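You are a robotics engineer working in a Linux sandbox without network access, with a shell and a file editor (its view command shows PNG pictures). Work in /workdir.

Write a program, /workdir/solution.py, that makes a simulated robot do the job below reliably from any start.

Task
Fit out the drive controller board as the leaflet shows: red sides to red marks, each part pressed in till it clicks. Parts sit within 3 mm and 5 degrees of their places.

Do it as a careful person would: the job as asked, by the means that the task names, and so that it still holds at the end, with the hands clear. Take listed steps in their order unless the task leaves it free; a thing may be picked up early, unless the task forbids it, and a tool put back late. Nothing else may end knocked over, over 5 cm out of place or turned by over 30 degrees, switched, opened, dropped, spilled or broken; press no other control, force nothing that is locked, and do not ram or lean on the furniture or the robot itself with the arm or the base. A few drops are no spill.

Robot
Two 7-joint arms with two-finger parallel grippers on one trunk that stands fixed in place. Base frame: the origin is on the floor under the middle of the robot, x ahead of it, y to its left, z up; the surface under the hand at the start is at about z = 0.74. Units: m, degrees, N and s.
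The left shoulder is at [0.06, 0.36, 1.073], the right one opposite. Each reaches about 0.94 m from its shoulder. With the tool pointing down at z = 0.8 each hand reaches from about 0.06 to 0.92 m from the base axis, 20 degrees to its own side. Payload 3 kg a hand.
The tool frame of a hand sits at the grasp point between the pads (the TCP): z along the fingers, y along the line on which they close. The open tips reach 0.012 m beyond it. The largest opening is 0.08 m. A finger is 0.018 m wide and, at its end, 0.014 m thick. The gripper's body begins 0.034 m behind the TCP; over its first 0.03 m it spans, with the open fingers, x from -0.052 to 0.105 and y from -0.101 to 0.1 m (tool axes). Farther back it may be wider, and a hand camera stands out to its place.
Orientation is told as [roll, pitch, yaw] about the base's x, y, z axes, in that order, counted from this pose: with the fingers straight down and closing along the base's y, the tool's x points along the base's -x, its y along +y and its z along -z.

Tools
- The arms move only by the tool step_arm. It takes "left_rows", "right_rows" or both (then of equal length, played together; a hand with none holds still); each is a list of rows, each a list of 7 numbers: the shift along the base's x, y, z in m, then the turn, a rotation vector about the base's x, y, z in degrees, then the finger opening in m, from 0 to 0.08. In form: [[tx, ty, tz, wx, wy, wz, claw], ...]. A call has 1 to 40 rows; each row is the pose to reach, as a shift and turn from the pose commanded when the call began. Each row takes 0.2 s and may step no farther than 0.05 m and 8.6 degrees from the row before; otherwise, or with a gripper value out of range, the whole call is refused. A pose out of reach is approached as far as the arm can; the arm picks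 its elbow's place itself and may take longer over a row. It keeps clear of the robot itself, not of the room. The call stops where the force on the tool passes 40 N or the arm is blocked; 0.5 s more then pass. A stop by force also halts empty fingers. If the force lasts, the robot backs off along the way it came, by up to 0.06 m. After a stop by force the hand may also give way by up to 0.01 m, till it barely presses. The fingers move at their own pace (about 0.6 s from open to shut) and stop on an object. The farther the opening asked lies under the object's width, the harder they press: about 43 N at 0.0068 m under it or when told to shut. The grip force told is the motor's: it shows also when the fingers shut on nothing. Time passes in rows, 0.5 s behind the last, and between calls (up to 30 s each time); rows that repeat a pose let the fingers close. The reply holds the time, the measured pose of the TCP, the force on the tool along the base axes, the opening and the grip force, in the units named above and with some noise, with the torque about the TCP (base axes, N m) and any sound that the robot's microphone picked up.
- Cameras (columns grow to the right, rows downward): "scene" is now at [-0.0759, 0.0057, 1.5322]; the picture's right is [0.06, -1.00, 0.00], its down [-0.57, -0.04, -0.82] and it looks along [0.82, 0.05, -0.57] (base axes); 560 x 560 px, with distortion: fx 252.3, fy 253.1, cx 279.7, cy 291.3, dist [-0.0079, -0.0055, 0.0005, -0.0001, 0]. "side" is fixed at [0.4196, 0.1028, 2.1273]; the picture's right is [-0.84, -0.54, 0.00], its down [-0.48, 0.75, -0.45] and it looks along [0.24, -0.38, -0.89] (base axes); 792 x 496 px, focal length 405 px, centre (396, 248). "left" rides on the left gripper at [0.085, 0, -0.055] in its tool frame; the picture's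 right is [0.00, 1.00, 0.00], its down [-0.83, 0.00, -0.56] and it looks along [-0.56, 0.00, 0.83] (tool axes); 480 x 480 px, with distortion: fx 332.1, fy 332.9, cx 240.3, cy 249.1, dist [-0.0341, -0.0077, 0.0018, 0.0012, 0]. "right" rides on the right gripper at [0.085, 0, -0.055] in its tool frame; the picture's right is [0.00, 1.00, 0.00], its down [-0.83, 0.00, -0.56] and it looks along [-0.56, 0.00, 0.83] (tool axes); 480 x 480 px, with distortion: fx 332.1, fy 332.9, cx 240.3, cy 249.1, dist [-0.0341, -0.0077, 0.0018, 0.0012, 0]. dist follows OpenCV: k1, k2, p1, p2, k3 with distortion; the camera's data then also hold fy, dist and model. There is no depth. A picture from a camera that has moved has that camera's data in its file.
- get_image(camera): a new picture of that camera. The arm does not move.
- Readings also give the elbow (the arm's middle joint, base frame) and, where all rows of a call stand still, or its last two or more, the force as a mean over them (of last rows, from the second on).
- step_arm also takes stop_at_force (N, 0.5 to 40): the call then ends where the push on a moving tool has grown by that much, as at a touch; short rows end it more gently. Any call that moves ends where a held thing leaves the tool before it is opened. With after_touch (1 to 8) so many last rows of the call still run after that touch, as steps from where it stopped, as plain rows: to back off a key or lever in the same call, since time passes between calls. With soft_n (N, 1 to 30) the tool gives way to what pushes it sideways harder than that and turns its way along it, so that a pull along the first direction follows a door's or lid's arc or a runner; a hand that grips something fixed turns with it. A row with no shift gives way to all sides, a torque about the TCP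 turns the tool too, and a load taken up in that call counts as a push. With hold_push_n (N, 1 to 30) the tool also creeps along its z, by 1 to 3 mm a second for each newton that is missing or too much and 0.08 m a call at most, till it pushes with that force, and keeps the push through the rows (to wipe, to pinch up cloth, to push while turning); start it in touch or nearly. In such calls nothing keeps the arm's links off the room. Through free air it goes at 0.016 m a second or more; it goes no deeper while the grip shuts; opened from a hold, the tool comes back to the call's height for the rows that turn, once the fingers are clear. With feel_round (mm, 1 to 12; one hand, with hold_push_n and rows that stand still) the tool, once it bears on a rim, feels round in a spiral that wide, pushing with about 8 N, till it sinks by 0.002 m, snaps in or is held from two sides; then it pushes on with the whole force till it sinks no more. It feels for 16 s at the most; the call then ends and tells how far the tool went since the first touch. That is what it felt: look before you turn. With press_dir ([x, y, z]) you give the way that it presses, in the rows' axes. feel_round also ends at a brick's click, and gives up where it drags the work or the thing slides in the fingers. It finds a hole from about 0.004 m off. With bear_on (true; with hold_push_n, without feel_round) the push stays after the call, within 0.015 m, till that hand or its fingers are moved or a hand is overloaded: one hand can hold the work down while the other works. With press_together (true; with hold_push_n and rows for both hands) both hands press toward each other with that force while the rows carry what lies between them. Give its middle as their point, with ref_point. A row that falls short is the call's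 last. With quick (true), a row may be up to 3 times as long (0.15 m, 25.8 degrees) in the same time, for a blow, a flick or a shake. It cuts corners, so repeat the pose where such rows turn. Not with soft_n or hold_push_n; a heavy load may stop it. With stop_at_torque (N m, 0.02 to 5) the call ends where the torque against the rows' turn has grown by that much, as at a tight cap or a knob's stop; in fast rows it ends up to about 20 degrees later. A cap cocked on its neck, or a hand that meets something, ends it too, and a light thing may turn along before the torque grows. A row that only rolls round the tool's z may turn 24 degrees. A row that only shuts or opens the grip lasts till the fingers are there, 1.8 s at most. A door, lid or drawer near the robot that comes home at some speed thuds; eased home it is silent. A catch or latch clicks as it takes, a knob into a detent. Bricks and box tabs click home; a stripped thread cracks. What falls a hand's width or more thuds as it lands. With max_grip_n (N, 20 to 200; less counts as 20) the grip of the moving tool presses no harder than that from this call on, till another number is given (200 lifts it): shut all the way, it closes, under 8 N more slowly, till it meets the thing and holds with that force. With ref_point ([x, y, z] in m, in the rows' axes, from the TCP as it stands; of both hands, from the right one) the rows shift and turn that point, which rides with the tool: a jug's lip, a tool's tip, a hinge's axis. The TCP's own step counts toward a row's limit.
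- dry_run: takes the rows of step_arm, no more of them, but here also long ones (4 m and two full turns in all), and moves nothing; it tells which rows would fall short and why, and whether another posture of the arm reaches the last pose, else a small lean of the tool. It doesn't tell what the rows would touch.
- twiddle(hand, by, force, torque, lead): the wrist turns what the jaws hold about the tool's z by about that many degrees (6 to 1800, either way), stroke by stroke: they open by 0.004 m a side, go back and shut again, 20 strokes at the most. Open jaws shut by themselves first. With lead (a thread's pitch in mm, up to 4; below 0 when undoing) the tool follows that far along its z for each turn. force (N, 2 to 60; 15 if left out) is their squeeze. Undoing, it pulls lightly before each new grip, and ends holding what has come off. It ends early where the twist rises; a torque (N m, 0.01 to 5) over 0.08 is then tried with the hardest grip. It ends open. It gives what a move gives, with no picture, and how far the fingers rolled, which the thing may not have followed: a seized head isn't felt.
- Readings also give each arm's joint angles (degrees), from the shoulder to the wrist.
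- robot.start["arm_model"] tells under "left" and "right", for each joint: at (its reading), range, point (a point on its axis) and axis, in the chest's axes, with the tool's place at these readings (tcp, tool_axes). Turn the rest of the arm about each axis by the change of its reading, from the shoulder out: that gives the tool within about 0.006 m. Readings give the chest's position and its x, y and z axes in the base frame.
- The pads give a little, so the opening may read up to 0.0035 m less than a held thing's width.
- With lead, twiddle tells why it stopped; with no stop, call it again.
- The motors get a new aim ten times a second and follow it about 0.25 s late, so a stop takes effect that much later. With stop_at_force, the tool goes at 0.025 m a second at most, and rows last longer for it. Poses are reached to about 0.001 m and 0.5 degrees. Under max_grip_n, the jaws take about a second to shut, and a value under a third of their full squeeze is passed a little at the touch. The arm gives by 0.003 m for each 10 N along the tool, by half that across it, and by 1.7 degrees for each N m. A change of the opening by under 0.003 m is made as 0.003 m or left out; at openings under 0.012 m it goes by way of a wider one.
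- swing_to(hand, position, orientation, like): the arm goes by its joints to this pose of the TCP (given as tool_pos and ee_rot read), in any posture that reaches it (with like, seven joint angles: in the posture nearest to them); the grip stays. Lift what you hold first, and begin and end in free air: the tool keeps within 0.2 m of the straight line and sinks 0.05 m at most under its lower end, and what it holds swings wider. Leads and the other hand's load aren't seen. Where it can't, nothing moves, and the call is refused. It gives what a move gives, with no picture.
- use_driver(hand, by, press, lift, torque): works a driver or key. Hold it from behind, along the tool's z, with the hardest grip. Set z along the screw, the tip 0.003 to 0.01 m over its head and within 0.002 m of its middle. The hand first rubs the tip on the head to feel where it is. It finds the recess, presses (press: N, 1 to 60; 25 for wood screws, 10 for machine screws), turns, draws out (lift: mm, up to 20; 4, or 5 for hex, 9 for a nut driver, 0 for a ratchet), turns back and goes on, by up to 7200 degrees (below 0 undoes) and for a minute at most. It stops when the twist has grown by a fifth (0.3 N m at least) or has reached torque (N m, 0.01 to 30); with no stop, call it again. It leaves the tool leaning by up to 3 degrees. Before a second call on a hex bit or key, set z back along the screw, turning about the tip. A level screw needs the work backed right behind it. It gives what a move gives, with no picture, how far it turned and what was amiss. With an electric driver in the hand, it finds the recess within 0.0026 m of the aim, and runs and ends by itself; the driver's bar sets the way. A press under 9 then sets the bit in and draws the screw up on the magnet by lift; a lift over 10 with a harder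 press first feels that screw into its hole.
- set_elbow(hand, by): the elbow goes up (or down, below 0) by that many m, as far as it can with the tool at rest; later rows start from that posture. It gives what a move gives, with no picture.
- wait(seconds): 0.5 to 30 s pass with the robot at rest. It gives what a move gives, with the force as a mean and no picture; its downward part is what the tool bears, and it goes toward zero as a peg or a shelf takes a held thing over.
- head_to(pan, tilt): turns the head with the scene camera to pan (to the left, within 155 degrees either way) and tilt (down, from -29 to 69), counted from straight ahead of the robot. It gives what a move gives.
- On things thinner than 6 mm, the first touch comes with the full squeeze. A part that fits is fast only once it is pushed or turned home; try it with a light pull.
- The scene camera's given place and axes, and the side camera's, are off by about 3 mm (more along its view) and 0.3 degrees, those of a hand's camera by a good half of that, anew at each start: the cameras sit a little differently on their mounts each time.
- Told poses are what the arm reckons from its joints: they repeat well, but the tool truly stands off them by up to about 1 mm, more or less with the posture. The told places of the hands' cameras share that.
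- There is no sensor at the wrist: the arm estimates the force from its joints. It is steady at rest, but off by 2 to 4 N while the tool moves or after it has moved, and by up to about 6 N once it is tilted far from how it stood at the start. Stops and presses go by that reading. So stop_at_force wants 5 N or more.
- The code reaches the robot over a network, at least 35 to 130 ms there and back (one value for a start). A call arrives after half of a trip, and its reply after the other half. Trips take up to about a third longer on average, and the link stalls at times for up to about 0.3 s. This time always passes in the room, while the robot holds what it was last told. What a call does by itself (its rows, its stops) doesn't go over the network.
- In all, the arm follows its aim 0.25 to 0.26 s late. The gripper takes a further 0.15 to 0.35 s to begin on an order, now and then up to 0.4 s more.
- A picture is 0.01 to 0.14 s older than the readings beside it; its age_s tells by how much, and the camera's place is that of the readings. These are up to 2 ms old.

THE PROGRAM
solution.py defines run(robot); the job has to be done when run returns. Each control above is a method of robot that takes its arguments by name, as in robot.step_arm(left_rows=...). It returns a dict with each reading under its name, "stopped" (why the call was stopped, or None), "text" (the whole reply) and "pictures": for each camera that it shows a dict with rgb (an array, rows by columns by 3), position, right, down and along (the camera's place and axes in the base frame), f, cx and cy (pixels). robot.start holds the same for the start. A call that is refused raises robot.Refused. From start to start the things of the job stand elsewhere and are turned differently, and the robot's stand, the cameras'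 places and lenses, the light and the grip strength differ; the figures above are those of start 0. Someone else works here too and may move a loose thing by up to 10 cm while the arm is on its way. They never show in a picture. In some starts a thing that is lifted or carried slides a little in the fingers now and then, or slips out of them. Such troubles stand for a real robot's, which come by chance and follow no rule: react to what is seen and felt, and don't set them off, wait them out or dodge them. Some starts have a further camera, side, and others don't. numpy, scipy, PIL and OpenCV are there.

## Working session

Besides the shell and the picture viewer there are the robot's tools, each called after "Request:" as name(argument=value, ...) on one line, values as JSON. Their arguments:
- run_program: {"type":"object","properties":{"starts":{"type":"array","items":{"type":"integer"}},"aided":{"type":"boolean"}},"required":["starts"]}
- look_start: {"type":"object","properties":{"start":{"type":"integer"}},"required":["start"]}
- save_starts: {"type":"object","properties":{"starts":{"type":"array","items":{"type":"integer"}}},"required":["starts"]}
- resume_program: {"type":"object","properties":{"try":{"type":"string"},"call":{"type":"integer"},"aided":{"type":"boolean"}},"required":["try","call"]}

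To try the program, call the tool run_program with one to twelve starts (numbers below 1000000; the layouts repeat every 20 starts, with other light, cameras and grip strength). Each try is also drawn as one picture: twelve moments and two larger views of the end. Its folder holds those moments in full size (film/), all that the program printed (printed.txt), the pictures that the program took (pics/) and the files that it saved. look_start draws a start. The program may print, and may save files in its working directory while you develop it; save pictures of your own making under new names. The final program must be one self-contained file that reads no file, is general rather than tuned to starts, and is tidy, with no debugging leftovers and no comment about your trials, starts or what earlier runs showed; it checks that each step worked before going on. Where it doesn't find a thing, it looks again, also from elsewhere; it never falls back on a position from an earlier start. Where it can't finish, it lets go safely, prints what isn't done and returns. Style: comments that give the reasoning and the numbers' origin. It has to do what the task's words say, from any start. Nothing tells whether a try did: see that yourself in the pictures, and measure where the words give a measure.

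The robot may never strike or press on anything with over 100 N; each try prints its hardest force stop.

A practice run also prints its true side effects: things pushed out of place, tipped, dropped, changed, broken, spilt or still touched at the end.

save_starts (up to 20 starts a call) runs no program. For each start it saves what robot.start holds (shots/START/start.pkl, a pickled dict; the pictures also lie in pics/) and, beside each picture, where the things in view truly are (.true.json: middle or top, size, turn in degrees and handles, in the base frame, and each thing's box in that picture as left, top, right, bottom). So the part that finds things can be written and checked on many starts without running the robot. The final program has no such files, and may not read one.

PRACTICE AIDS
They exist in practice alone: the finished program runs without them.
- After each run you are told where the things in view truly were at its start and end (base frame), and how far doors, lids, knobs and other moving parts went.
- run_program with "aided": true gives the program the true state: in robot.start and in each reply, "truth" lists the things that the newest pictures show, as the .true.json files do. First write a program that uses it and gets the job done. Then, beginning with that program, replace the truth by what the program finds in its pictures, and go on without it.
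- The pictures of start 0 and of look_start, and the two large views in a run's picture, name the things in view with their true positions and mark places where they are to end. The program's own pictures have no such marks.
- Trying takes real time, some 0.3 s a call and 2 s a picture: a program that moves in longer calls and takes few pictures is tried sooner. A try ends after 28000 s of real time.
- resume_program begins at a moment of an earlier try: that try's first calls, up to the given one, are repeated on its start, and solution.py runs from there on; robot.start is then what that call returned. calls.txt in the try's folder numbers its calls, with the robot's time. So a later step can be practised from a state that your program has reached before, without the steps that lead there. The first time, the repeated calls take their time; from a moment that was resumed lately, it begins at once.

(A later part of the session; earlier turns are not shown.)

```bash
cd /workdir && ls -la . src dev && cat mk.sh && cat src/a_vision.py
```

```text
.:
total 128
drwxr-xr-x 10 agent agent  4096 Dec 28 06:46 .
drwxr-xr-x 22 root  root   4096 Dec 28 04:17 ..
drwxr-xr-x  2 agent agent  4096 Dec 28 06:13 __pycache__
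drwxr-xr-x  2 agent agent  4096 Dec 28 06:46 dev
-rwxr-xr-x  1 agent agent   173 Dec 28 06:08 mk.sh
drwxr-xr-x  2 agent agent  4096 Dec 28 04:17 pics
drwxr-xr-x 30 agent agent  4096 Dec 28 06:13 runs
drwxr-xr-x 22 agent agent  4096 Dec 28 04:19 shots
-rw-r--r--  1 agent agent 51936 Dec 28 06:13 solution.py
drwxr-xr-x  2 agent agent  4096 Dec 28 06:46 src
drwxr-xr-x  2 agent agent  4096 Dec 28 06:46 src_v1
drwxr-xr-x  3 agent agent  4096 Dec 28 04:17 start0
-rw-r--r--  1 agent agent 31086 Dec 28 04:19 truth_all.txt

dev:
total 100
drwxr-xr-x  2 agent agent 4096 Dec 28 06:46 .
drwxr-xr-x 10 agent agent 4096 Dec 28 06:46 ..
-rw-r--r--  1 agent agent 1857 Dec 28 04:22 base.py
-rw-r--r--  1 agent agent 2496 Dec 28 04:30 base2.py
-rw-r--r--  1 agent agent 7714 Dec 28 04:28 board16.pkl
-rw-r--r--  1 agent agent 5350 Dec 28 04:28 calboard.py
-rw-r--r--  1 agent agent 3945 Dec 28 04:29 calparts.py
-rw-r--r--  1 agent agent 1290 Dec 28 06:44 drops.py
-rw-r--r--  1 agent agent 4346 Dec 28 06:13 exp_drop.py
-rw-r--r--  1 agent agent 1193 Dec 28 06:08 exp_tilt.py
-rw-r--r--  1 agent agent 2074 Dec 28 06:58 loc.py
-rw-r--r--  1 agent agent 2113 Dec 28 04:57 mounts006.pkl
-rw-r--r--  1 agent agent 1397 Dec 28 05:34 new.py
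-rw-r--r--  1 agent agent  989 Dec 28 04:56 off.py
-rw-r--r--  1 agent agent 4937 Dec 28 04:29 parts16.pkl
-rw-r--r--  1 agent agent  809 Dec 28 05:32 pushes.py
-rw-r--r--  1 agent agent 1810 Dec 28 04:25 view.py
-rw-r--r--  1 agent agent 8245 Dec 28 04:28 vis0.py
-rw-r--r--  1 agent agent 1109 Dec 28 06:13 which.py

src:
total 80
drwxr-xr-x  2 agent agent  4096 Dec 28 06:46 .
drwxr-xr-x 10 agent agent  4096 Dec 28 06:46 ..
-rw-r--r--  1 agent agent 16999 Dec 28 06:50 a_vision.py
-rw-r--r--  1 agent agent  6782 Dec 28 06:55 b_kit.py
-rw-r--r--  1 agent agent 16170 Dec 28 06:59 b_search.py
-rw-r--r--  1 agent agent  5298 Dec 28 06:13 c_arm.py
-rw-r--r--  1 agent agent 16233 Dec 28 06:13 d_job.py
-rw-r--r--  1 agent agent  3152 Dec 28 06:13 z_dev.py
#!/bin/sh
# mk.sh [final | dev/exp.py]
cd /workdir; cat src/[a-y]_*.py > solution.py
[ "$1" = final ] || cat src/z_dev.py $1 >> solution.py
python -m py_compile solution.py
"""Fits out the drive controller board as its leaflet shows.

Board and parts are modelled as coloured boxes and cylinders. A model is found in a
hand camera's picture by correlation and then fitted to the picture's edges. Each
part is measured again in the fingers, in one picture with its socket, set onto the
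socket lightly and only pressed once it is felt to go in.

Lengths are in mm, angles in degrees, forces in N. A pose is a 4 x 4 matrix.
"""
from dataclasses import dataclass

import cv2
import numpy as np
from numpy.linalg import inv, norm
from scipy import ndimage
from scipy.optimize import least_squares
from scipy.spatial.transform import Rotation


# ------------------------------------------------------------------ poses

def frame(turn=(0, 0, 0), shift=(0, 0, 0)):
    pose = np.eye(4)
    pose[:3, :3] = Rotation.from_rotvec(turn, degrees=True).as_matrix()
    pose[:3, 3] = shift
    return pose


def shifted(x=0., y=0., z=0.):
    return frame(shift=(x, y, z))


def turn_of(pose):
    return Rotation.from_matrix(pose[:3, :3]).as_rotvec(degrees=True)


def yaw_of(pose):
    return np.degrees(np.arctan2(pose[1, 0] - pose[0, 1], pose[0, 0] + pose[1, 1]))


def apply(pose, points):
    return np.asarray(points) @ pose[:3, :3].T + pose[:3, 3]


def turned(pose, turn, about):
    """The pose turned about a point, both given in the base frame."""
    return frame(turn, about) @ frame(shift=-np.asarray(about, float)) @ pose


def unit(vectors):
    return vectors / np.maximum(norm(vectors, axis=-1, keepdims=True), 1e-9)


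def wrap(angle, period=360):
    return (angle + period / 2) % period - period / 2


# ------------------------------------------------------------------ models

# Brightness and two colour differences. Brightness counts less, since shadow and glare change it.
OPPONENT = np.array([[.2, .2, .2], [.707, -.707, 0], [.408, .408, -.816]], np.float32)
# Colours of upward faces as the hand cameras show them; upright faces are darker by SIDE_LIGHT.
COLOURS = {name: np.float32(rgb) @ OPPONENT.T for name, rgb in dict(
    red=(200, 40, 35), black=(35, 35, 35), dark=(60, 60, 60), grey=(125, 125, 125),
    steel=(165, 165, 160), white=(205, 205, 200), gold=(190, 150, 50), mat=(95, 100, 105),
    board=(30, 90, 45), green=(60, 165, 70), orange=(220, 110, 30), yellow=(210, 180, 35),
    blue=(35, 75, 170), navy=(25, 45, 115), purple=(100, 45, 135), teal=(25, 135, 140)).items()}
SIDE_LIGHT = .6


def box(colour, x, y, width, depth, bottom, top, *traits):
    """One solid of a model. Traits: 'round' (a cylinder), 'vague' (its edges aren't used)."""
    return colour, (x - width / 2, y - depth / 2, bottom), (x + width / 2, y + depth / 2, top), traits


class Shape:
    """A model made of solids, with sample points along their edges."""

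    def __init__(self, solids):
        self.colour = np.array([COLOURS[solid[0]] for solid in solids])
        self.low, self.high = (np.array([solid[i] for solid in solids], float) for i in (1, 2))
        self.round = np.flatnonzero(['round' in solid[3] for solid in solids])
        self.sharp = np.flatnonzero(['vague' not in solid[3] for solid in solids])
        self.bounds = np.array([self.low.min(0), self.high.max(0)])
        self.middle = self.bounds.mean(0)
        self.corners = np.array(np.meshgrid(*self.bounds.T)).reshape(3, -1).T
        self.fixed_edges = [edge for i in self.sharp for edge in self._edges_of(i)]

    def _edges_of(self, i):
        """Runs of (points, tangents, solid), a point each mm. A decal has only its top edges."""
        low, size = self.low[i], self.high[i] - self.low[i]
        levels = (1,) if size[2] < .3 else (0, 1)
        if i in self.round:
            angle = np.linspace(0, 2 * np.pi, int(np.pi * size[0]), endpoint=False)
            cos, sin = np.cos(angle), np.sin(angle)
            for z in levels:
                yield low + size * np.c_[.5 + cos / 2, .5 + sin / 2, z + 0 * cos], np.c_[-sin, cos, 0 * cos], i
            return
        for axis in np.flatnonzero(size > 1.5):
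            count = max(1, int((size[axis] - 1) / (1 if size[axis] < 100 else 3)))
            first, second = (k for k in range(3) if k != axis)
            for a in (0, 1):
                for b in levels if second == 2 else (0, 1):
                    share = np.empty((count, 3))
                    share[:, axis] = .5 + ((np.arange(count) + .5) / count - .5) * (1 - 1 / size[axis])
                    share[:, first], share[:, second] = a, b
                    yield low + size * share, np.tile(np.eye(3)[axis], (count, 1)), i

    def edges(self, eye):
        """All edge points with their tangents and solids, the cylinders' flanks as seen from eye."""
        runs = list(self.fixed_edges)
        for i in np.intersect1d(self.round, self.sharp):
            middle, size = (self.low[i] + self.high[i]) / 2, self.high[i] - self.low[i]
            away = eye[:2] - middle[:2]
            z = np.arange(self.low[i, 2] + 1, self.high[i, 2] - .5)
            for sign in (-1, 1) if len(z) and norm(away) > size[0] else ():
                angle = np.arctan2(away[1], away[0]) + sign * np.arccos(size[0] / 2 / norm(away))
                place = middle[:2] + size[0] / 2 * np.array([np.cos(angle), np.sin(angle)])
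                runs.append((np.c_[np.tile(place, (len(z), 1)), z], np.tile([0, 0, 1.], (len(z), 1)), i))
        return (np.vstack([run[0] for run in runs]), np.vstack([run[1] for run in runs]),
                np.concatenate([np.full(len(run[0]), run[2]) for run in runs]))

    def cast(self, pose, eye, rays):
        """For rays from eye (base frame): distance to the first hit (or inf), its solid and colour."""
        eye, rays = apply(inv(pose), eye), (rays @ pose[:3, :3]).astype(np.float32)
        rays[np.abs(rays) < 1e-9] = 1e-9
        ends = [(side - eye).astype(np.float32).T[:, :, None] / rays.T[:, None] for side in (self.low, self.high)]
        enter, leave = np.minimum(*ends), np.maximum(*ends)
        for i in self.round:
            offset = eye[:2] - (self.low[i, :2] + self.high[i, :2]) / 2
            a, b = (rays[:, :2] ** 2).sum(1), rays[:, :2] @ offset
            root = b * b - a * (offset @ offset - (self.high[i, 0] - self.low[i, 0]) ** 2 / 4)
            enter[:2, i] = np.where(root > 0, (-b - np.sqrt(np.abs(root))) / a, np.inf)
            leave[:2, i] = (-b + np.sqrt(np.abs(root))) / a
        distance = enter.max(0)
        distance[(distance > leave.min(0)) | (distance < 0)] = np.inf
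        solid, each = distance.argmin(0), np.arange(len(rays))
        light = SIDE_LIGHT + (1 - SIDE_LIGHT) * np.abs(pose[2, enter[:, solid, each].argmax(0)])
        return distance[solid, each], solid, self.colour[solid] * light[:, None].astype(np.float32)

    def outline(self, pose, eye, others=(), ground='mat'):
        """The edge points that can be seen from eye: (points, tangents, across, expected colour step)."""
        points, tangents, solids = self.edges(apply(inv(pose), eye))
        sight = apply(pose, points) - eye
        across = np.cross(unit(sight), tangents @ pose[:3, :3].T)
        lengthwise, across = norm(across, axis=1) < .25, unit(across)
        # A ray a quarter mm to either side of each point tells what meets at that edge.
        rays = unit(np.vstack([sight + across / 4, sight - across / 4]))
        distance, hit, colour = self.cast(pose, eye, rays)
        own = np.isfinite(distance) & (hit == np.tile(solids, 2))
        colour[np.isinf(distance)] = COLOURS[ground]
        for other, other_pose in others:
            nearer, _, other_colour = other.cast(other_pose, eye, rays)
            front = nearer < distance
            colour[front], distance[front], own[front] = other_colour[front], nearer[front], False
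        step = np.subtract(*colour.reshape(2, -1, 3))
        keep = (np.abs(distance.reshape(2, -1).min(0) - norm(sight, axis=1)) < 1.2) & \
            own.reshape(2, -1).any(0) & (norm(step, axis=1) > 8) & ~lengthwise
        return points[keep], tangents[keep], (across @ pose[:3, :3])[keep], step[keep]


def fingers(gap):
    """Both fingers in the tool frame: tips of 18 x 14 mm and their shanks, with a margin."""
    return Shape([box('black', 0, side * (gap / 2 + out), width, thick, back, tip, 'vague')
                  for side in (-1, 1)
                  for out, width, thick, back, tip in ((7.4, 20, 15.6, -11, 12.8), (13, 24, 18, -60, -5))])


# ------------------------------------------------------------------ pictures

class View:
    """A hand camera's picture, with the poses of the camera and the tool that go with it."""

    def __init__(self, picture, tool, mount, gap):
        self.rgb = picture['rgb']
        self.image = self.rgb.astype(np.float32) @ OPPONENT.T
        self.focal = np.array([picture['f'], picture.get('fy', picture['f'])])
        self.centre = np.array([picture['cx'], picture['cy']])
        self.distortion = picture.get('dist', (0,) * 5)
        self.tool, self.camera, self.fingers = tool, tool @ mount, fingers(gap)
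        self.eye = self.camera[:3, 3]

    def project(self, points):
        local = apply(inv(self.camera), points)
        x, y = (local[..., i] / np.maximum(local[..., 2], 1) for i in (0, 1))
        k1, k2, p1, p2, k3 = self.distortion
        r2 = np.minimum(x * x + y * y, 2)  # the lens model folds back far outside the picture
        radial = 1 + r2 * (k1 + r2 * (k2 + r2 * k3))
        return self.centre + self.focal * np.stack([x * radial + 2 * p1 * x * y + p2 * (r2 + 2 * x * x),
                                                    y * radial + 2 * p2 * x * y + p1 * (r2 + 2 * y * y)], -1)

    def inside(self, pixels, margin=6):
        return ((pixels > margin) & (pixels < np.array(self.image.shape[1::-1]) - 1 - margin)).all(-1)

    def rays(self, points):
        return unit(points.reshape(-1, 3) - self.eye)

    def shows(self, points):
        """Which points lie in the picture and not behind a finger."""
        finger = self.fingers.cast(self.tool, self.eye, self.rays(points))[0].reshape(points.shape[:-1])
        return self.inside(self.project(points)) & (finger > norm(points - self.eye, axis=-1))

    def sample(self, pixels):
        return cv2.remap(self.image, pixels.astype(np.float32), None, cv2.INTER_CUBIC,
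                         borderMode=cv2.BORDER_REPLICATE)


def plane_grid(low, high, z, cell):
    x, y = np.meshgrid(*(np.arange(a, b, cell) for a, b in zip(low, high)), indexing='ij')
    return np.stack([x, y, np.full_like(x, z)], -1)


def paint(view, shape, pose, points, ground, others=()):
    """The colours that the camera should see toward these points, and where they are the shape's."""
    rays = view.rays(points)
    distance, _, colour = shape.cast(pose, view.eye, rays)
    own = np.isfinite(distance)
    colour[~own] = COLOURS[ground]
    for other, other_pose in others:
        nearer, _, other_colour = other.cast(other_pose, view.eye, rays)
        front = nearer < distance
        colour[front], distance[front], own[front] = other_colour[front], nearer[front], False
    return colour.reshape(points.shape), own.reshape(points.shape[:-1])


def match(view, shape, poses, radius, cell, ground='mat', pad=None):
    """Slides each of these poses up to radius over the level and returns (correlation, pose) of the best.

    Picture and model are both projected onto the level plane through the shape's middle. The
    model's picture takes in a rim of background, which holds the pad that it may stand in.
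    """
    rim = 3
    z = apply(poses[0], shape.middle)[2]
    corners = np.vstack([apply(pose, shape.corners) for pose in poses]) - view.eye
    outline = view.eye[:2] + corners[:, :2] * ((z - view.eye[2]) / np.minimum(corners[:, 2:], -10))
    steps = int(np.ceil(radius / cell))
    border = (steps + rim + 1) * cell
    whole = plane_grid(outline.min(0) - border, outline.max(0) + border, z, cell)
    inner = whole[steps:whole.shape[0] - steps, steps:whole.shape[1] - steps]
    seen = cv2.GaussianBlur(view.sample(view.project(whole)), (0, 0), .6)
    best = 0., poses[0]
    for pose in poses:
        colour, own = paint(view, shape, pose, inner, ground, [(pad, pose)] if pad else ())
        mask = cv2.dilate(own.astype(np.float32), np.ones((2 * rim + 1,) * 2, np.uint8))
        model = cv2.GaussianBlur(colour, (0, 0), .9)
        model = (model - (model * mask[..., None]).sum((0, 1)) / mask.sum()) * mask[..., None]
        sums = cv2.filter2D(np.dstack([seen, (seen ** 2).sum(2)]), -1, mask, anchor=(0, 0))
        sums = sums[:2 * steps + 1, :2 * steps + 1]
        spread = sums[..., 3] - (sums[..., :3] ** 2).sum(2) / mask.sum()
        # A likeness with under half of the model's contrast is grain or shading, so it is marked down.
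        energy = (model ** 2).sum()
        score = cv2.matchTemplate(seen, model, cv2.TM_CCORR) / np.sqrt(energy * np.maximum(spread, energy / 4))
        peak = np.unravel_index(score.argmax(), score.shape)
        if score[peak] > best[0]:
            best = float(score[peak]), shifted(*(np.array(peak) - steps) * cell) @ pose
    return best


def visible_edges(view, shape, pose, others, ground):
    """The shape's outline as far as it lies in the picture and clear of the fingers."""
    edges = shape.outline(pose, view.eye, others, ground)
    points, across = apply(pose, edges[0]), edges[2] @ pose[:3, :3].T
    keep = view.shows(points + across / 4) & view.shows(points - across / 4)
    return [each[keep] for each in edges]


def edge_offsets(view, pixels, normals, step, reach):
    """How far along its normal each edge really lies (pixels), and how clear it is (0 to 1)."""
    places = np.arange(-reach - 1.5, reach + 1.6, .5)
    line = pixels[:, None] + places[:, None] * normals[:, None]
    along = normals[:, None, ::-1] * (1, -1)
    contrast = norm(step, axis=1)[:, None]
    profile = (sum(view.sample(line + k * along) for k in (-1, 0, 1)) * (step / contrast)[:, None]).sum(2) / 3
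    slope = (profile[:, 3:-1] - profile[:, 1:-3]) / 2 + (profile[:, 4:] - profile[:, :-4]) / 4
    before, here, after, places = slope[:, :-2], slope[:, 1:-1], slope[:, 2:], places[3:-3]
    # Among slopes of the expected colour the nearer one wins; more than the expected contrast earns nothing.
    merit = np.where((here >= before) & (here > after),
                     np.minimum(here, .6 * contrast) * np.exp(-.75 * (places / reach) ** 2), 0)
    pick = np.arange(len(merit)), merit.argmax(1)
    before, here, after = before[pick], here[pick], after[pick]
    clear = np.where(merit[pick] > 0, np.clip((here - 2) / 12, 0, 1), 0)
    offset = places[pick[1]] + (before - after) / 4 / np.minimum(before - 2 * here + after, -1e-6)
    return np.where(clear > 0, offset, 0), clear


def fit(shape, views, prior, sigma, start=None, reach=4, others=(), ground='mat', in_hand=False):
    """Fits a pose to the edges in these views; returns it with the share of edges that bear it out.

    sigma tells how well the prior is known: three turns, three shifts, in the shape's axes. With
    in_hand, poses are in the tool's frame. An edge is found to about half a pixel, but some thirty
    points along it err alike, so each counts as if it were good to three pixels.
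    """
    pose, support = (prior if start is None else start), 0.
    stiffness = np.diag((3 / np.array(sigma, float)) ** 2)
    for k, span in enumerate(np.maximum(2, reach * np.array([1, .8, .6, .5, .4, 0, 0]))):
        worlds = [view.tool @ pose if in_hand else pose for view in views]
        if k % 3 == 0 and k < 6:
            edges = [visible_edges(view, shape, world, others, ground) for view, world in zip(views, worlds)]
        strayed = inv(prior) @ pose
        normal, right = stiffness.copy(), -stiffness @ np.r_[turn_of(strayed), strayed[:3, 3]]
        found = [[]]
        for view, world, (points, tangents, across, step) in zip(views, worlds, edges):
            if not len(points):
                continue
            pixels = view.project(apply(world, points))
            slopes = np.stack([view.project(apply(world, points + axis / 100)) - pixels for axis in np.eye(3)], 2) * 100
            normals = np.einsum('nij,nj->ni', slopes, tangents)[:, ::-1] * (1, -1)
            normals *= (np.sign(np.einsum('nij,nj,ni->n', slopes, across, normals)) / norm(normals, axis=1))[:, None]
            offset, clear = edge_offsets(view, pixels, normals, step, span)
            weight = clear / (1 + (offset / (.45 * span)) ** 2) ** 2
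            pull = np.einsum('nij,ni->nj', slopes, normals)
            jacobian = np.c_[np.radians(np.cross(points, pull)), pull]
            normal += jacobian.T @ (jacobian * weight[:, None])
            right += jacobian.T @ (weight * offset)
            found.append((clear > .1) & (np.abs(offset) < 1))
        change = np.linalg.solve(normal, right)
        pose = pose @ frame(change[:3], change[3:])
        support = np.concatenate(found).sum() / max(20, sum(map(len, found)))
    return pose, support
```

```bash
cd /workdir && cat src/b_kit.py src/b_search.py
```

```text
# ------------------------------------------------------------------ the kit
# Sizes were measured in close pictures. A part's origin is the middle of its foot, the board's the
# middle of its top; x runs to the right and y away from someone who reads the board's print.

PITCH = 2.54       # of header pins
HEADER_TOP = 8.2
MAT = -17.         # the mat's level under the board's top


@dataclass(eq=False)
class Kind:
    name: str
    shape: Shape
    socket: list          # solids of its socket, about the socket's middle
    rim: float            # height of the socket's mouth over the board
    depth: float          # how far the foot goes into it
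    lead: float           # how far it goes in before the contacts hold it up
    width: float          # between the faces that are gripped, along x
    tips: float           # height of the fingertips over the foot when gripped
    press_at: tuple       # (x, z) of the spot on top that takes a push
    grip_x: float = 0.    # middle between the gripped faces
    room: float = 99.     # how far it goes in before the fingertips meet the socket
    pad: Shape = None     # the foam that it is stored in
    raised: float = 0.    # height of its foot over the mat in that foam
    period: float = 360.  # turn after which it is the same again


def module(name, colour, length, depth, pins, rows, fittings, press_at, **grip):
    """A small circuit board on two rows of pins. The red row is the near one."""
    solids = [box(colour, 0, 0, length, depth, 8.4, 10.1), box('red', 0, 1.25 - depth / 2, length, 2.5, 10.1, 10.12)]
    socket = []
    for y, row_colour in ((-rows / 2, 'red'), (rows / 2, 'black')):
        solids.append(box(row_colour, 0, y, pins * PITCH, PITCH, 6, 8.4))
        socket.append(box(row_colour, 0, y, pins * PITCH + 1.9, 4.15, 0, HEADER_TOP))
    solids += [box('gold', (i - (pins - 1) / 2) * PITCH, -rows / 2, .7, .7, 0, 6) for i in range(pins)]
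    # The thin edge has to lie well inside the pads, or they squeeze it out.
    grip = {'width': length, 'tips': 4., **grip}
    return Kind(name, Shape(solids + fittings), socket, HEADER_TOP, 6., 1.2, press_at=press_at, **grip)


def foam(height):
    return Shape([box('black', 0, 0, 29, 24, -2, height)])


def terminal(colour, ways):
    width = ways * 5.08 + .8
    solids = [box(colour, 0, 1.6, width, 12.4, 7.5, 19.7), box('red', 0, -2.95, width - .6, 3.55, 15.1, 19.8),
              box(colour, 0, 0, width - 1, 7, 0, 7.5)]
    for x in (np.arange(ways) - (ways - 1) / 2) * 5.08:  # a screw on top and a hole in the back for each wire
        solids += [box('steel', x, 2.2, 3.55, 3.55, 19.7, 19.9, 'round'), box('black', x, 7.8, 3.2, .1, 11.2, 14.8, 'vague')]
    socket = [box(colour, 0, 0, width + 3.9, 10.8, 0, 8.5), box('red', 0, -6.3, width + 3.9, 1.85, 0, 7.8),
              box('black', 0, 0, width + 1.3, 8, 8.5, 8.52, 'vague')]
    return Kind(f'{colour} terminal block', Shape(solids), socket, 8.5, 7.5, 6., width, 11., (0, 19.7),
                pad=foam(7.), raised=1.)


def fuse(colour):
    solids = [box(colour, 0, 0, 5.4, 19.1, 18.3, 19.5), box(colour, 0, 0, 4.2, 18.5, 7.3, 18.3),
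              *[box('grey', 0, y, .7, 5.2, 0, 7.3, 'vague') for y in (-4.6, 4.6)]]
    socket = [box('dark', 0, 0, 7, 21.9, 1.25, 8.7), box(colour, 0, 0, 10.2, 25.25, 0, 1.25),
              box('black', 0, 0, 3.3, 16.8, 8.7, 8.72)]
    return Kind(f'{colour} fuse', Shape(solids), socket, 8.7, 7., 1.4, 5.3, 10., (0, 19.4),
                pad=foam(7.2), raised=2., period=180.)


DRIVER = module('driver', 'purple', 20.35, 15.2, 8, 12.6, [box('navy', 0, 0, 9, 9, 10.1, 18.85)], (0, 18.85),
                width=9., tips=11.)
PROCESSOR = module('processor', 'blue', 44, 17.9, 15, 15.2,
                   [box('dark', -19.25, 0, 8.8, 7.4, 10.1, 13.58, 'vague'), box('steel', -19.25, 0, 8.8, 7.4, 13.58, 13.6),
                    box('white', 12, 0, 4, 5.9, 10.1, 12.4), box('black', 1.5, 0, 8.5, 8.5, 10.1, 11, 'round', 'vague')], (-2, 11),
                   width=45.6, grip_x=-.8)
RADIO = module('radio', 'black', 33.9, 21.8, 8, 19.2,
               [box('dark', -4.1, 0, 17.9, 14.8, 10.1, 13.08, 'vague'), box('steel', -4.1, 0, 17.9, 14.8, 13.08, 13.1),
                *[box('gold', 9.3 + 1.5 * i, 0, .8, 15, 10.1, 10.12, 'vague') for i in range(4)]], (0, 13.1))
DISPLAY = module('display', 'teal', 40.1, 25.8, 6, 23.25, [box('black', 0, 0, 33.9, 18.9, 10.1, 12.9)], (0, 12.9))
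GYRO = module('gyro', 'white', 22.05, 17.9, 8, 15.2,
              [box('black', 0, 0, 5, 5, 10.1, 11.1), box('orange', 7, .9, 3.3, 5.9, 10.1, 12.5)], (0, 12.5), room=3.5)
GREEN_TERMINAL, ORANGE_TERMINAL = terminal('green', 4), terminal('orange', 3)
RELAY = Kind('relay', Shape([box('grey', 0, 0, 22.45, 15.1, 9.4, 34), box('red', -8.5, 0, 4.1, 12.9, 34, 34.02),
                             box('grey', -7, 0, .9, 11, 0, 9.4, 'vague'), box('grey', 7, 0, .9, 6.5, 0, 9.4, 'vague')]),
             [box('red', -7.05, 0, 14.1, 20.15, 0, 10.85), box('dark', 7.05, 0, 14.1, 20.15, 0, 10.85),
              box('black', -7, 0, 2.6, 13.2, 10.85, 10.87), box('black', 7, 0, 2.6, 8.8, 10.85, 10.87)],
             10.85, 8.6, 2., 22.5, 18., (0, 34), pad=foam(9.3), raised=2.)
KNOB = Kind('knob', Shape([box('black', 0, 0, 19, 19, 0, 16, 'round'), box('steel', 0, 0, 15, 15, 16, 16.25, 'round')]),
            [box('grey', 0, 0, 12.6, 12.6, 0, 5.48, 'vague'), box('steel', 0, 0, 12.6, 12.6, 5.48, 5.5),
             box('grey', 0, 0, 5.5, 5.5, 5.5, 20.5, 'round', 'vague')],
            20.5, 11.8, 10., 19., 4., (0, 16.25), period=1.)

# The leaflet's steps in their order: (kind, label, x, y on the board).
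STEPS = [(ORANGE_TERMINAL, 'PACK', 84, 60.1),
         *[(GREEN_TERMINAL, f'MOTOR {i + 1}', 40 * i - 90, 60.1) for i in range(4)],
         *[(DRIVER, f'DRIVE {i + 1}', 40 * i - 90, 22) for i in range(4)],
         (fuse('red'), '10 A', 62, 24), (fuse('blue'), '15 A', 84, 24), (fuse('yellow'), '20 A', 106, 24),
         (RADIO, 'RADIO', -14, -16), (PROCESSOR, 'PROCESSOR', -78, -16),
         (DISPLAY, 'DISPLAY', -72, -53), (GYRO, 'GYRO', -10, -53),
         (RELAY, 'RELAY 1', 44, -16), (RELAY, 'RELAY 2', 90, -16),
         (KNOB, 'SPEED', 50, -53)]

BOARD = Shape([box('board', 0, 0, 235.6, 151.6, -1.6, 0)] +
              [(colour, np.add(low, (x, y, 0)), np.add(high, (x, y, 0)), traits)
               for kind, _, x, y in STEPS for colour, low, high, traits in kind.socket])
SOCKETS = [Shape([(colour, np.add(low, (x, y, 0)), np.add(high, (x, y, 0)), traits) for colour, low, high, traits in kind.socket])
           for kind, _, x, y in STEPS]
BARE_BOARD = Shape([box('board', 0, 0, 235.6, 151.6, -1.6, 0)])
BASE_PLATE = Shape([box('steel', 0, 0, 250, 166, MAT, -10)])
GROUND = Shape([box('mat', 0, 0, 1200, 800, MAT - 11, MAT, 'vague')])


# ------------------------------------------------------------------ a part in any pose

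def tones(image):
    """Log brightness and two colour differences relative to it, so that shade changes only the first."""
    light = np.maximum(image[..., :1] * (5 / 3), 0) + 6
    return np.concatenate([np.log(light), image[..., 1:] / light], -1).astype(np.float32)


def likeness(seen, expected, light, hue, pale):
    """Log density of the tones seen, given how far brightness, hue and (by glare) saturation may stray."""
    strength = np.hypot(expected[..., 1], expected[..., 2]) + 1e-6
    off = seen - expected
    along = (off[..., 1] * expected[..., 1] + off[..., 2] * expected[..., 2]) / strength
    spread = hue + pale * strength
    square = (off[..., 0] / light) ** 2 + (along / spread) ** 2 + (off[..., 1] ** 2 + off[..., 2] ** 2 - along ** 2) / hue ** 2
    return -5 * np.log1p(square / 7) - np.log(15 * light * spread * hue)


def painted(colour):
    """The tones of a model's colour as measured on average: somewhat darker and paler."""
    return tones(colour) * np.float32([1, .85, .85]) - np.float32([.25, 0, 0])


class Relief:
    """The board with what is fitted, on the mat: as models, and as a map of heights with cells of 1 mm."""

    def __init__(self, board, fitted):
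        self.board, self.fitted = board, fitted
        self.things = [(shape, board) for shape in (GROUND, BARE_BOARD, BASE_PLATE, *SOCKETS)] + fitted
        self.heights = np.full((300, 200), MAT, np.float32)
        for shape, pose in self.things[1:]:
            place = (inv(board) @ pose)[:3, 3] + (150, 100, 0)
            for low, high in zip(shape.low + place, shape.high + place):
                cells = self.heights[round(low[0]):round(high[0]), round(low[1]):round(high[1])]
                np.maximum(cells, high[2], out=cells)

    def over(self, points):
        """How high these points lie over what is under them."""
        x, y, z = np.moveaxis(apply(inv(self.board), points), -1, 0)
        return z - self.heights[np.clip(x + 150, 0, 299).astype(int), np.clip(y + 100, 0, 199).astype(int)]


class Evidence:
    """Tells for each pixel of a view how well it goes with the known things, and how far off they are."""

    def __init__(self, view, things):
        self.view = view
        self.matrix = np.array([[view.focal[0], 0, view.centre[0]], [0, view.focal[1], view.centre[1]], [0, 0, 1]])
        seen = cv2.undistort(view.image, self.matrix, np.array(view.distortion, float))
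        self.tones = tones(cv2.GaussianBlur(seen, (0, 0), .7))
        rows, columns = np.indices(seen.shape[:2])
        rays = np.dstack([columns, rows, np.ones_like(rows)]) @ inv(self.matrix).T @ view.camera[:3, :3].T
        self.depth, expected = np.full(rows.shape, 600, np.float32), np.zeros_like(seen)
        which = np.zeros(rows.shape, int)
        for i, (shape, pose) in enumerate([*things, (view.fingers, view.tool)]):
            corners = apply(inv(view.camera) @ pose, shape.corners)
            pixels = (corners / np.maximum(corners[:, 2:], 1)) @ self.matrix.T
            (left, top), (right, bottom) = np.clip([pixels.min(0), pixels.max(0) + 2], 0, 1e4).astype(int)[:, :2]
            window = np.s_[top:bottom, left:right] if corners[:, 2].min() > 1 else np.s_[:, :]
            if rays[window].size:
                depth, _, colour = shape.cast(pose, view.eye, rays[window].reshape(-1, 3))
                nearer = depth.reshape(rays[window].shape[:2]) < self.depth[window]
                self.depth[window][nearer], expected[window][nearer] = depth[nearer.ravel()], colour[nearer.ravel()]
                which[window][nearer] = i
        expected = painted(expected)
        self.known = np.max([np.where(np.roll(which, shift, (0, 1)) < 2, -9, likeness(self.tones, np.roll(expected, shift, (0, 1)), .4, .07, .2))
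                             for shift in ((0, 0), (0, 1), (0, -1), (1, 0), (-1, 0))], 0)
        # The lamp and its glare change the tones of mat and board slowly across the picture. Black
        # and white squares in place of all else leave their median as it is.
        chequers = ((rows + columns) // 4 % 2 * 255)[::4, ::4, None]
        grey = np.hypot(self.tones[..., 1], self.tones[..., 2]) < .22
        self.known[(which == 2) & grey] = 3.5  # bare metal may mirror anything
        for i, light, hue in ((1, .2, .06), (0, .08, .03)):
            small = np.where(((which == i) & (grey | (i > 0)))[::4, ::4, None], np.clip((self.tones[::4, ::4] - (4, 0, 0)) * 80 + 128, 0, 255), chequers)
            small = cv2.medianBlur(np.rint(small).astype(np.uint8), 25).astype(np.float32)
            local = (cv2.resize(small, seen.shape[1::-1]) - 128) / 80 + np.float32([4, 0, 0])
            plain = np.logaddexp(likeness(self.tones, local, light, hue, .2) - .3,
                                 likeness(self.tones, local - np.float32([.45, 0, 0]), .25, hue * 1.3, .3) - 2)
            near = cv2.dilate(np.uint8(which == i), np.ones((3, 3))) > 0
            self.known[near] = np.maximum(self.known, plain)[near]
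        self.lighting = local - painted(COLOURS['mat'])
        # Whatever else is common in the picture, like foam or wood, is no sign of a part either.
        bins = tuple(np.clip(self.tones * (8, 14, 14) + (-14, 16, 16), 0, 39).astype(int).transpose(2, 0, 1))
        common = np.zeros((40, 40, 40))
        np.add.at(common, bins, (self.known < 0) * (which == 0) / rows.size)
        self.otherwise = np.logaddexp(self.known, np.log(ndimage.gaussian_filter(common, .8)[bins] * 8 * 14 * 14 * .5 + .1))
        self.depth[which == len(things)], self.depth[which == 0] = 0, 600
        # Edges as the cosine and sine of twice their angle, so that they can be blurred. All clear
        # edges count the same, but those of known things nothing.
        scaled = self.tones * np.float32([1, 1.5, 1.5])
        dx, dy = (cv2.Sobel(scaled, -1, i, 1 - i, scale=1 / 8) for i in (1, 0))
        xx, yy, xy = (dx * dx).sum(2), (dy * dy).sum(2), (dx * dy).sum(2)
        novel = cv2.dilate(cv2.GaussianBlur(np.float32(self.known < 1.5), (0, 0), 1.5), np.ones((5, 5)))
        strength = xx + yy
        self.edges = np.array([yy - xx, -2 * xy]) * novel / (strength + cv2.dilate(strength, np.ones((5, 5))) / 3 + .025 ** 2)

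    def pixels(self, local):
        """Index into a flattened picture for points in the camera's frame; 0 for those outside."""
        height, width = self.depth.shape
        column = (local[..., 0, :] / local[..., 2, :] * np.float32(self.matrix[0, 0]) + np.float32(self.matrix[0, 2] + .5)).astype(np.int32)
        row = (local[..., 1, :] / local[..., 2, :] * np.float32(self.matrix[1, 1]) + np.float32(self.matrix[1, 2] + .5)).astype(np.int32)
        return np.where((column > 0) & (column < width) & (row > 0) & (row < height), row * width + column, 0)

    def favour(self, colours):
        """For each colour, in light and in shade: how much each pixel speaks for it."""
        maps = []
        for colour in colours:
            for shade in (1, SIDE_LIGHT):
                paint = painted(colour * shade)
                like = likeness(self.tones, paint, .4, .07, .2)
                misfit = like - likeness(paint, paint, .4, .07, .2)
                if shade == 1:
                    like = np.logaddexp(like, likeness(self.tones, paint + self.lighting, .1, .04, .2) - .7)
                maps.append(np.maximum(like - self.otherwise, misfit * .7 - .7))
        return np.tanh(np.float32(maps) / 3)


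class Search:
    """Looks for one shape in any pose, by trying many poses on the evidence of several views."""
    FACE, EDGE = 120, 60

    def __init__(self, kind):
        shape = kind.shape
        self.kind, self.shape, self.random = kind, shape, np.random.default_rng(0)
        self.colours, colour_of = np.unique(shape.colour, axis=0, return_inverse=True)
        # What the shape shows toward each of many directions: surface points, their normals and colours.
        k = np.arange(400) + .5
        z, angle = 1 - k / 200, k * np.pi * (3 - np.sqrt(5))
        self.directions = np.c_[np.sqrt(1 - z * z) * np.cos(angle), np.sqrt(1 - z * z) * np.sin(angle), z]
        self.radius = norm(np.ptp(shape.bounds, axis=0)) / 2
        grid = plane_grid((-1, -1), (1, 1), 0, 1 / 22).reshape(-1, 3) * self.radius
        askew = frame((30, -10, 0))  # lit like this, all three sides of a box differ
        tables = []
        for direction in self.directions:
            eye = shape.middle + 200 * direction
            rays = Rotation.align_vectors(direction, (0, 0, 1))[0].apply(grid) - 200 * direction
            distance, solid, _ = shape.cast(np.eye(4), eye, rays)
            hits = np.flatnonzero(np.isfinite(distance))
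            # Small marks tell which way round it lies, so they get more than their share of the points.
            colour = colour_of[solid[hits]]
            share = np.cumsum((np.bincount(colour)[colour] + len(hits) / 12) ** -.6)
            chosen = hits[np.searchsorted(share, np.linspace(0, share[-1], self.FACE))]
            points, solid = eye + rays[chosen] * distance[chosen, None], solid[chosen]
            outward = (points - (shape.low + shape.high)[solid] / 2) / (shape.high - shape.low)[solid]
            normals = np.where(np.abs(outward) == np.abs(outward).max(1)[:, None], np.sign(outward), 0)
            edges, tangents, _, _ = shape.outline(askew, apply(askew, eye), ground='purple' )
            chosen = np.flatnonzero(edges[:, 2] > (5.9 if len(shape.low) > 9 and shape.bounds[1,2]<19 else -1))
            chosen = chosen[np.linspace(0, len(chosen) - 1, self.EDGE).astype(int)]
            tables.append((np.vstack([points - shape.middle, edges[chosen] - shape.middle]).T, normals.T, tangents[chosen].T, len(hits), 2 * colour_of[solid]))
        self.points, self.normals, self.tangents, self.area = (np.float32([t[i] for t in tables]) for i in range(4))
        self.channel = np.array([t[4] for t in tables])
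        self.area /= self.area.mean()
        body = self.points[:, :, :self.FACE].transpose(0, 2, 1).reshape(-1, 3)
        self.body = self.random.choice(body[body[:, 2] + shape.middle[2] > min(kind.depth, 9)], 40)

    def score(self, evidence, maps, turns, middles):
        total = 0
        for seen, (favour, edges) in zip(evidence, maps):
            axes = seen.view.camera[:3, :3]
            toward = np.einsum('nij,ni->nj', turns, seen.view.eye - middles)
            k = (np.float32(toward) @ np.float32(self.directions.T)).argmax(1)
            rotation, middle = np.float32(axes.T @ turns), np.float32((middles - seen.view.eye) @ axes)
            local = rotation @ self.points[k] + middle[..., None]
            pixel = seen.pixels(local)
            shown = (local[:, 2] < seen.depth.ravel()[pixel] + 2) & (pixel > 0)
            shaded = (np.float32(turns[:, 2:]) @ self.normals[k])[:, 0] < .55
            faces = favour.ravel()[(self.channel[k] + shaded) * seen.depth.size + pixel[:, :self.FACE]]
            x, y = ((rotation[:, :2] - middle[:, :2, None] / middle[:, 2:, None] * rotation[:, 2:]) @ self.tangents[k]).transpose(1, 0, 2)
            cos, sin = edges.reshape(2, -1)[:, pixel[:, self.FACE:]]
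            lines = (cos * (x * x - y * y) + sin * 2 * x * y) / (x * x + y * y + .01)
            total = total + np.where(shown[:, :self.FACE], faces, -.05).mean(1) * self.area[k] * WF + (lines * shown[:, self.FACE:]).mean(1)
        sunk = -self.relief.over(self.body @ turns.transpose(0, 2, 1) + middles[:, None])
        sunk = np.where(middles[:, :1] < self.relief.board[0, 3] - 95, sunk - 11, sunk)
        return total / len(evidence) - np.clip(sunk - 1, 0, 3).mean(1) * .6

    def run(self, evidence, centre, relief, reach=110):
        self.relief, floor, others = relief, relief.board[2, 3] + MAT, [(BOARD, relief.board), *relief.fitted]
        favours = [seen.favour(self.colours) for seen in evidence]
        soft, sharp = ([(ndimage.gaussian_filter(favour, (0, blur, blur)), ndimage.gaussian_filter(seen.edges, (0, blur, blur)) * gain)
                        for seen, favour in zip(evidence, favours)] for blur, gain in ((2, 2.2), (.7, 1.2)))
        share = np.bincount(self.channel.ravel() // 2, minlength=len(self.colours)) / self.channel.size
        places = np.stack([plane_grid(centre[:2] - reach, centre[:2] + reach, floor + z, 3) for z in range(-9, 46, 3)]).reshape(-1, 3)
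        places = places[relief.over(places) > np.where(places[:, 0] < relief.board[0, 3] - 95, -12, 0)]
        votes = 0
        for seen, maps in zip(evidence, favours):
            size = self.radius * .55
            blobs = np.maximum(maps.reshape(len(share), 2, *seen.depth.shape).max(1), -.15) + .15
            blobs = cv2.GaussianBlur(np.tensordot(np.float32(share), blobs, 1), (0, 0), size)
            blobs -= cv2.GaussianBlur(blobs, (0, 0), size * 2.5) * .6
            local = apply(inv(seen.view.camera), places).T
            pixel = seen.pixels(local)
            votes = votes + np.log(.03 + np.maximum(0, np.where((pixel > 0) & (local[2] < seen.depth.ravel()[pixel] + 3), blobs.ravel()[pixel], .03)))
        found, seeds = [], []
        for _ in range(14):
            peak = places[votes.argmax()]
            votes[norm((places - peak) * (1, 1, .6), axis=1) < self.radius * .8] = -99
            resting = Rotation.from_euler('z', self.random.uniform(0, 7, (1500, 1))) * QUARTER_TURNS[self.random.integers(24, size=1500)]
            turns = Rotation.concatenate([resting, Rotation.random(2500, self.random)])
            middles = peak + self.random.normal(0, self.radius / 6, (4000, 3))
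            seeds.append(self.improve(evidence, turns, middles, ((4000, 1, 0, soft), (200, 5, 1, soft), (100, 8, .7, soft))))
        seeds.sort(key=lambda seed: -seed[2][0])
        settle = ((100, 12, .8, soft), (70, 20, .6, soft), (50, 25, .4, soft), (30, 30, .3, sharp), (20, 30, .2, sharp))
        pivot = self.body.mean(0)
        for turns, middles, _ in seeds[:6]:
            turns, middles, _ = self.improve(evidence, turns, middles, settle[:3])
            # A box looks much the same turned by quarters, so those turns of the best pose get a chance.
            flipped = turns[0] * QUARTER_TURNS
            middles = np.vstack([middles[:26], *[middles[0] + turns[0].apply(pivot) - flipped.apply(pivot)] * 2])
            turns, middles, scores = self.improve(evidence, Rotation.concatenate([turns[:26], flipped, flipped]), middles, [(74, 20, .7, soft), *settle[1:]])
            tried = []
            for turn, middle in zip(turns, middles):
                if len(tried) < 4 and all((turn * other.inv()).magnitude() > .2 for other in tried):
                    tried.append(turn)
                    start = frame(turn.as_rotvec(degrees=True), middle) @ shifted(*-self.shape.middle)
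                    pose, support = fit(self.shape, [seen.view for seen in evidence], start, (8, 8, 8, 3, 3, 3), reach=3, others=others)
                    score = self.score(evidence, sharp, pose[None, :3, :3], apply(pose, self.shape.middle)[None])[0]
                    found.append((score, support, pose))
        found.sort(key=lambda r: -r[0] - r[1] / 2)
        middles = [apply(r[2], self.shape.middle) for r in found]
        return [r for i, r in enumerate(found) if all(norm(middles[i] - m) > 11 for m in middles[:i])]

    def improve(self, evidence, turns, middles, rounds):
        for keep, tries, spread, maps in rounds:
            keep = min(keep, len(middles))
            wobble = self.random.normal(0, spread, (keep * tries, 6))
            wobble[::tries] = 0
            each = np.repeat(np.arange(keep), tries)
            turns = Rotation.from_rotvec(wobble[:, :3] * 14, degrees=True) * turns[each]
            middles = middles[each] + wobble[:, 3:] * 2
            scores = self.score(evidence, maps, turns.as_matrix(), middles)
            best = scores.reshape(keep, tries).argmax(1) + np.arange(keep) * tries
            best = best[np.argsort(-scores[best])]
            turns, middles, scores = turns[best], middles[best], scores[best]
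        return turns, middles, scores


WF = .8
QUARTER_TURNS = Rotation.create_group('O')
```

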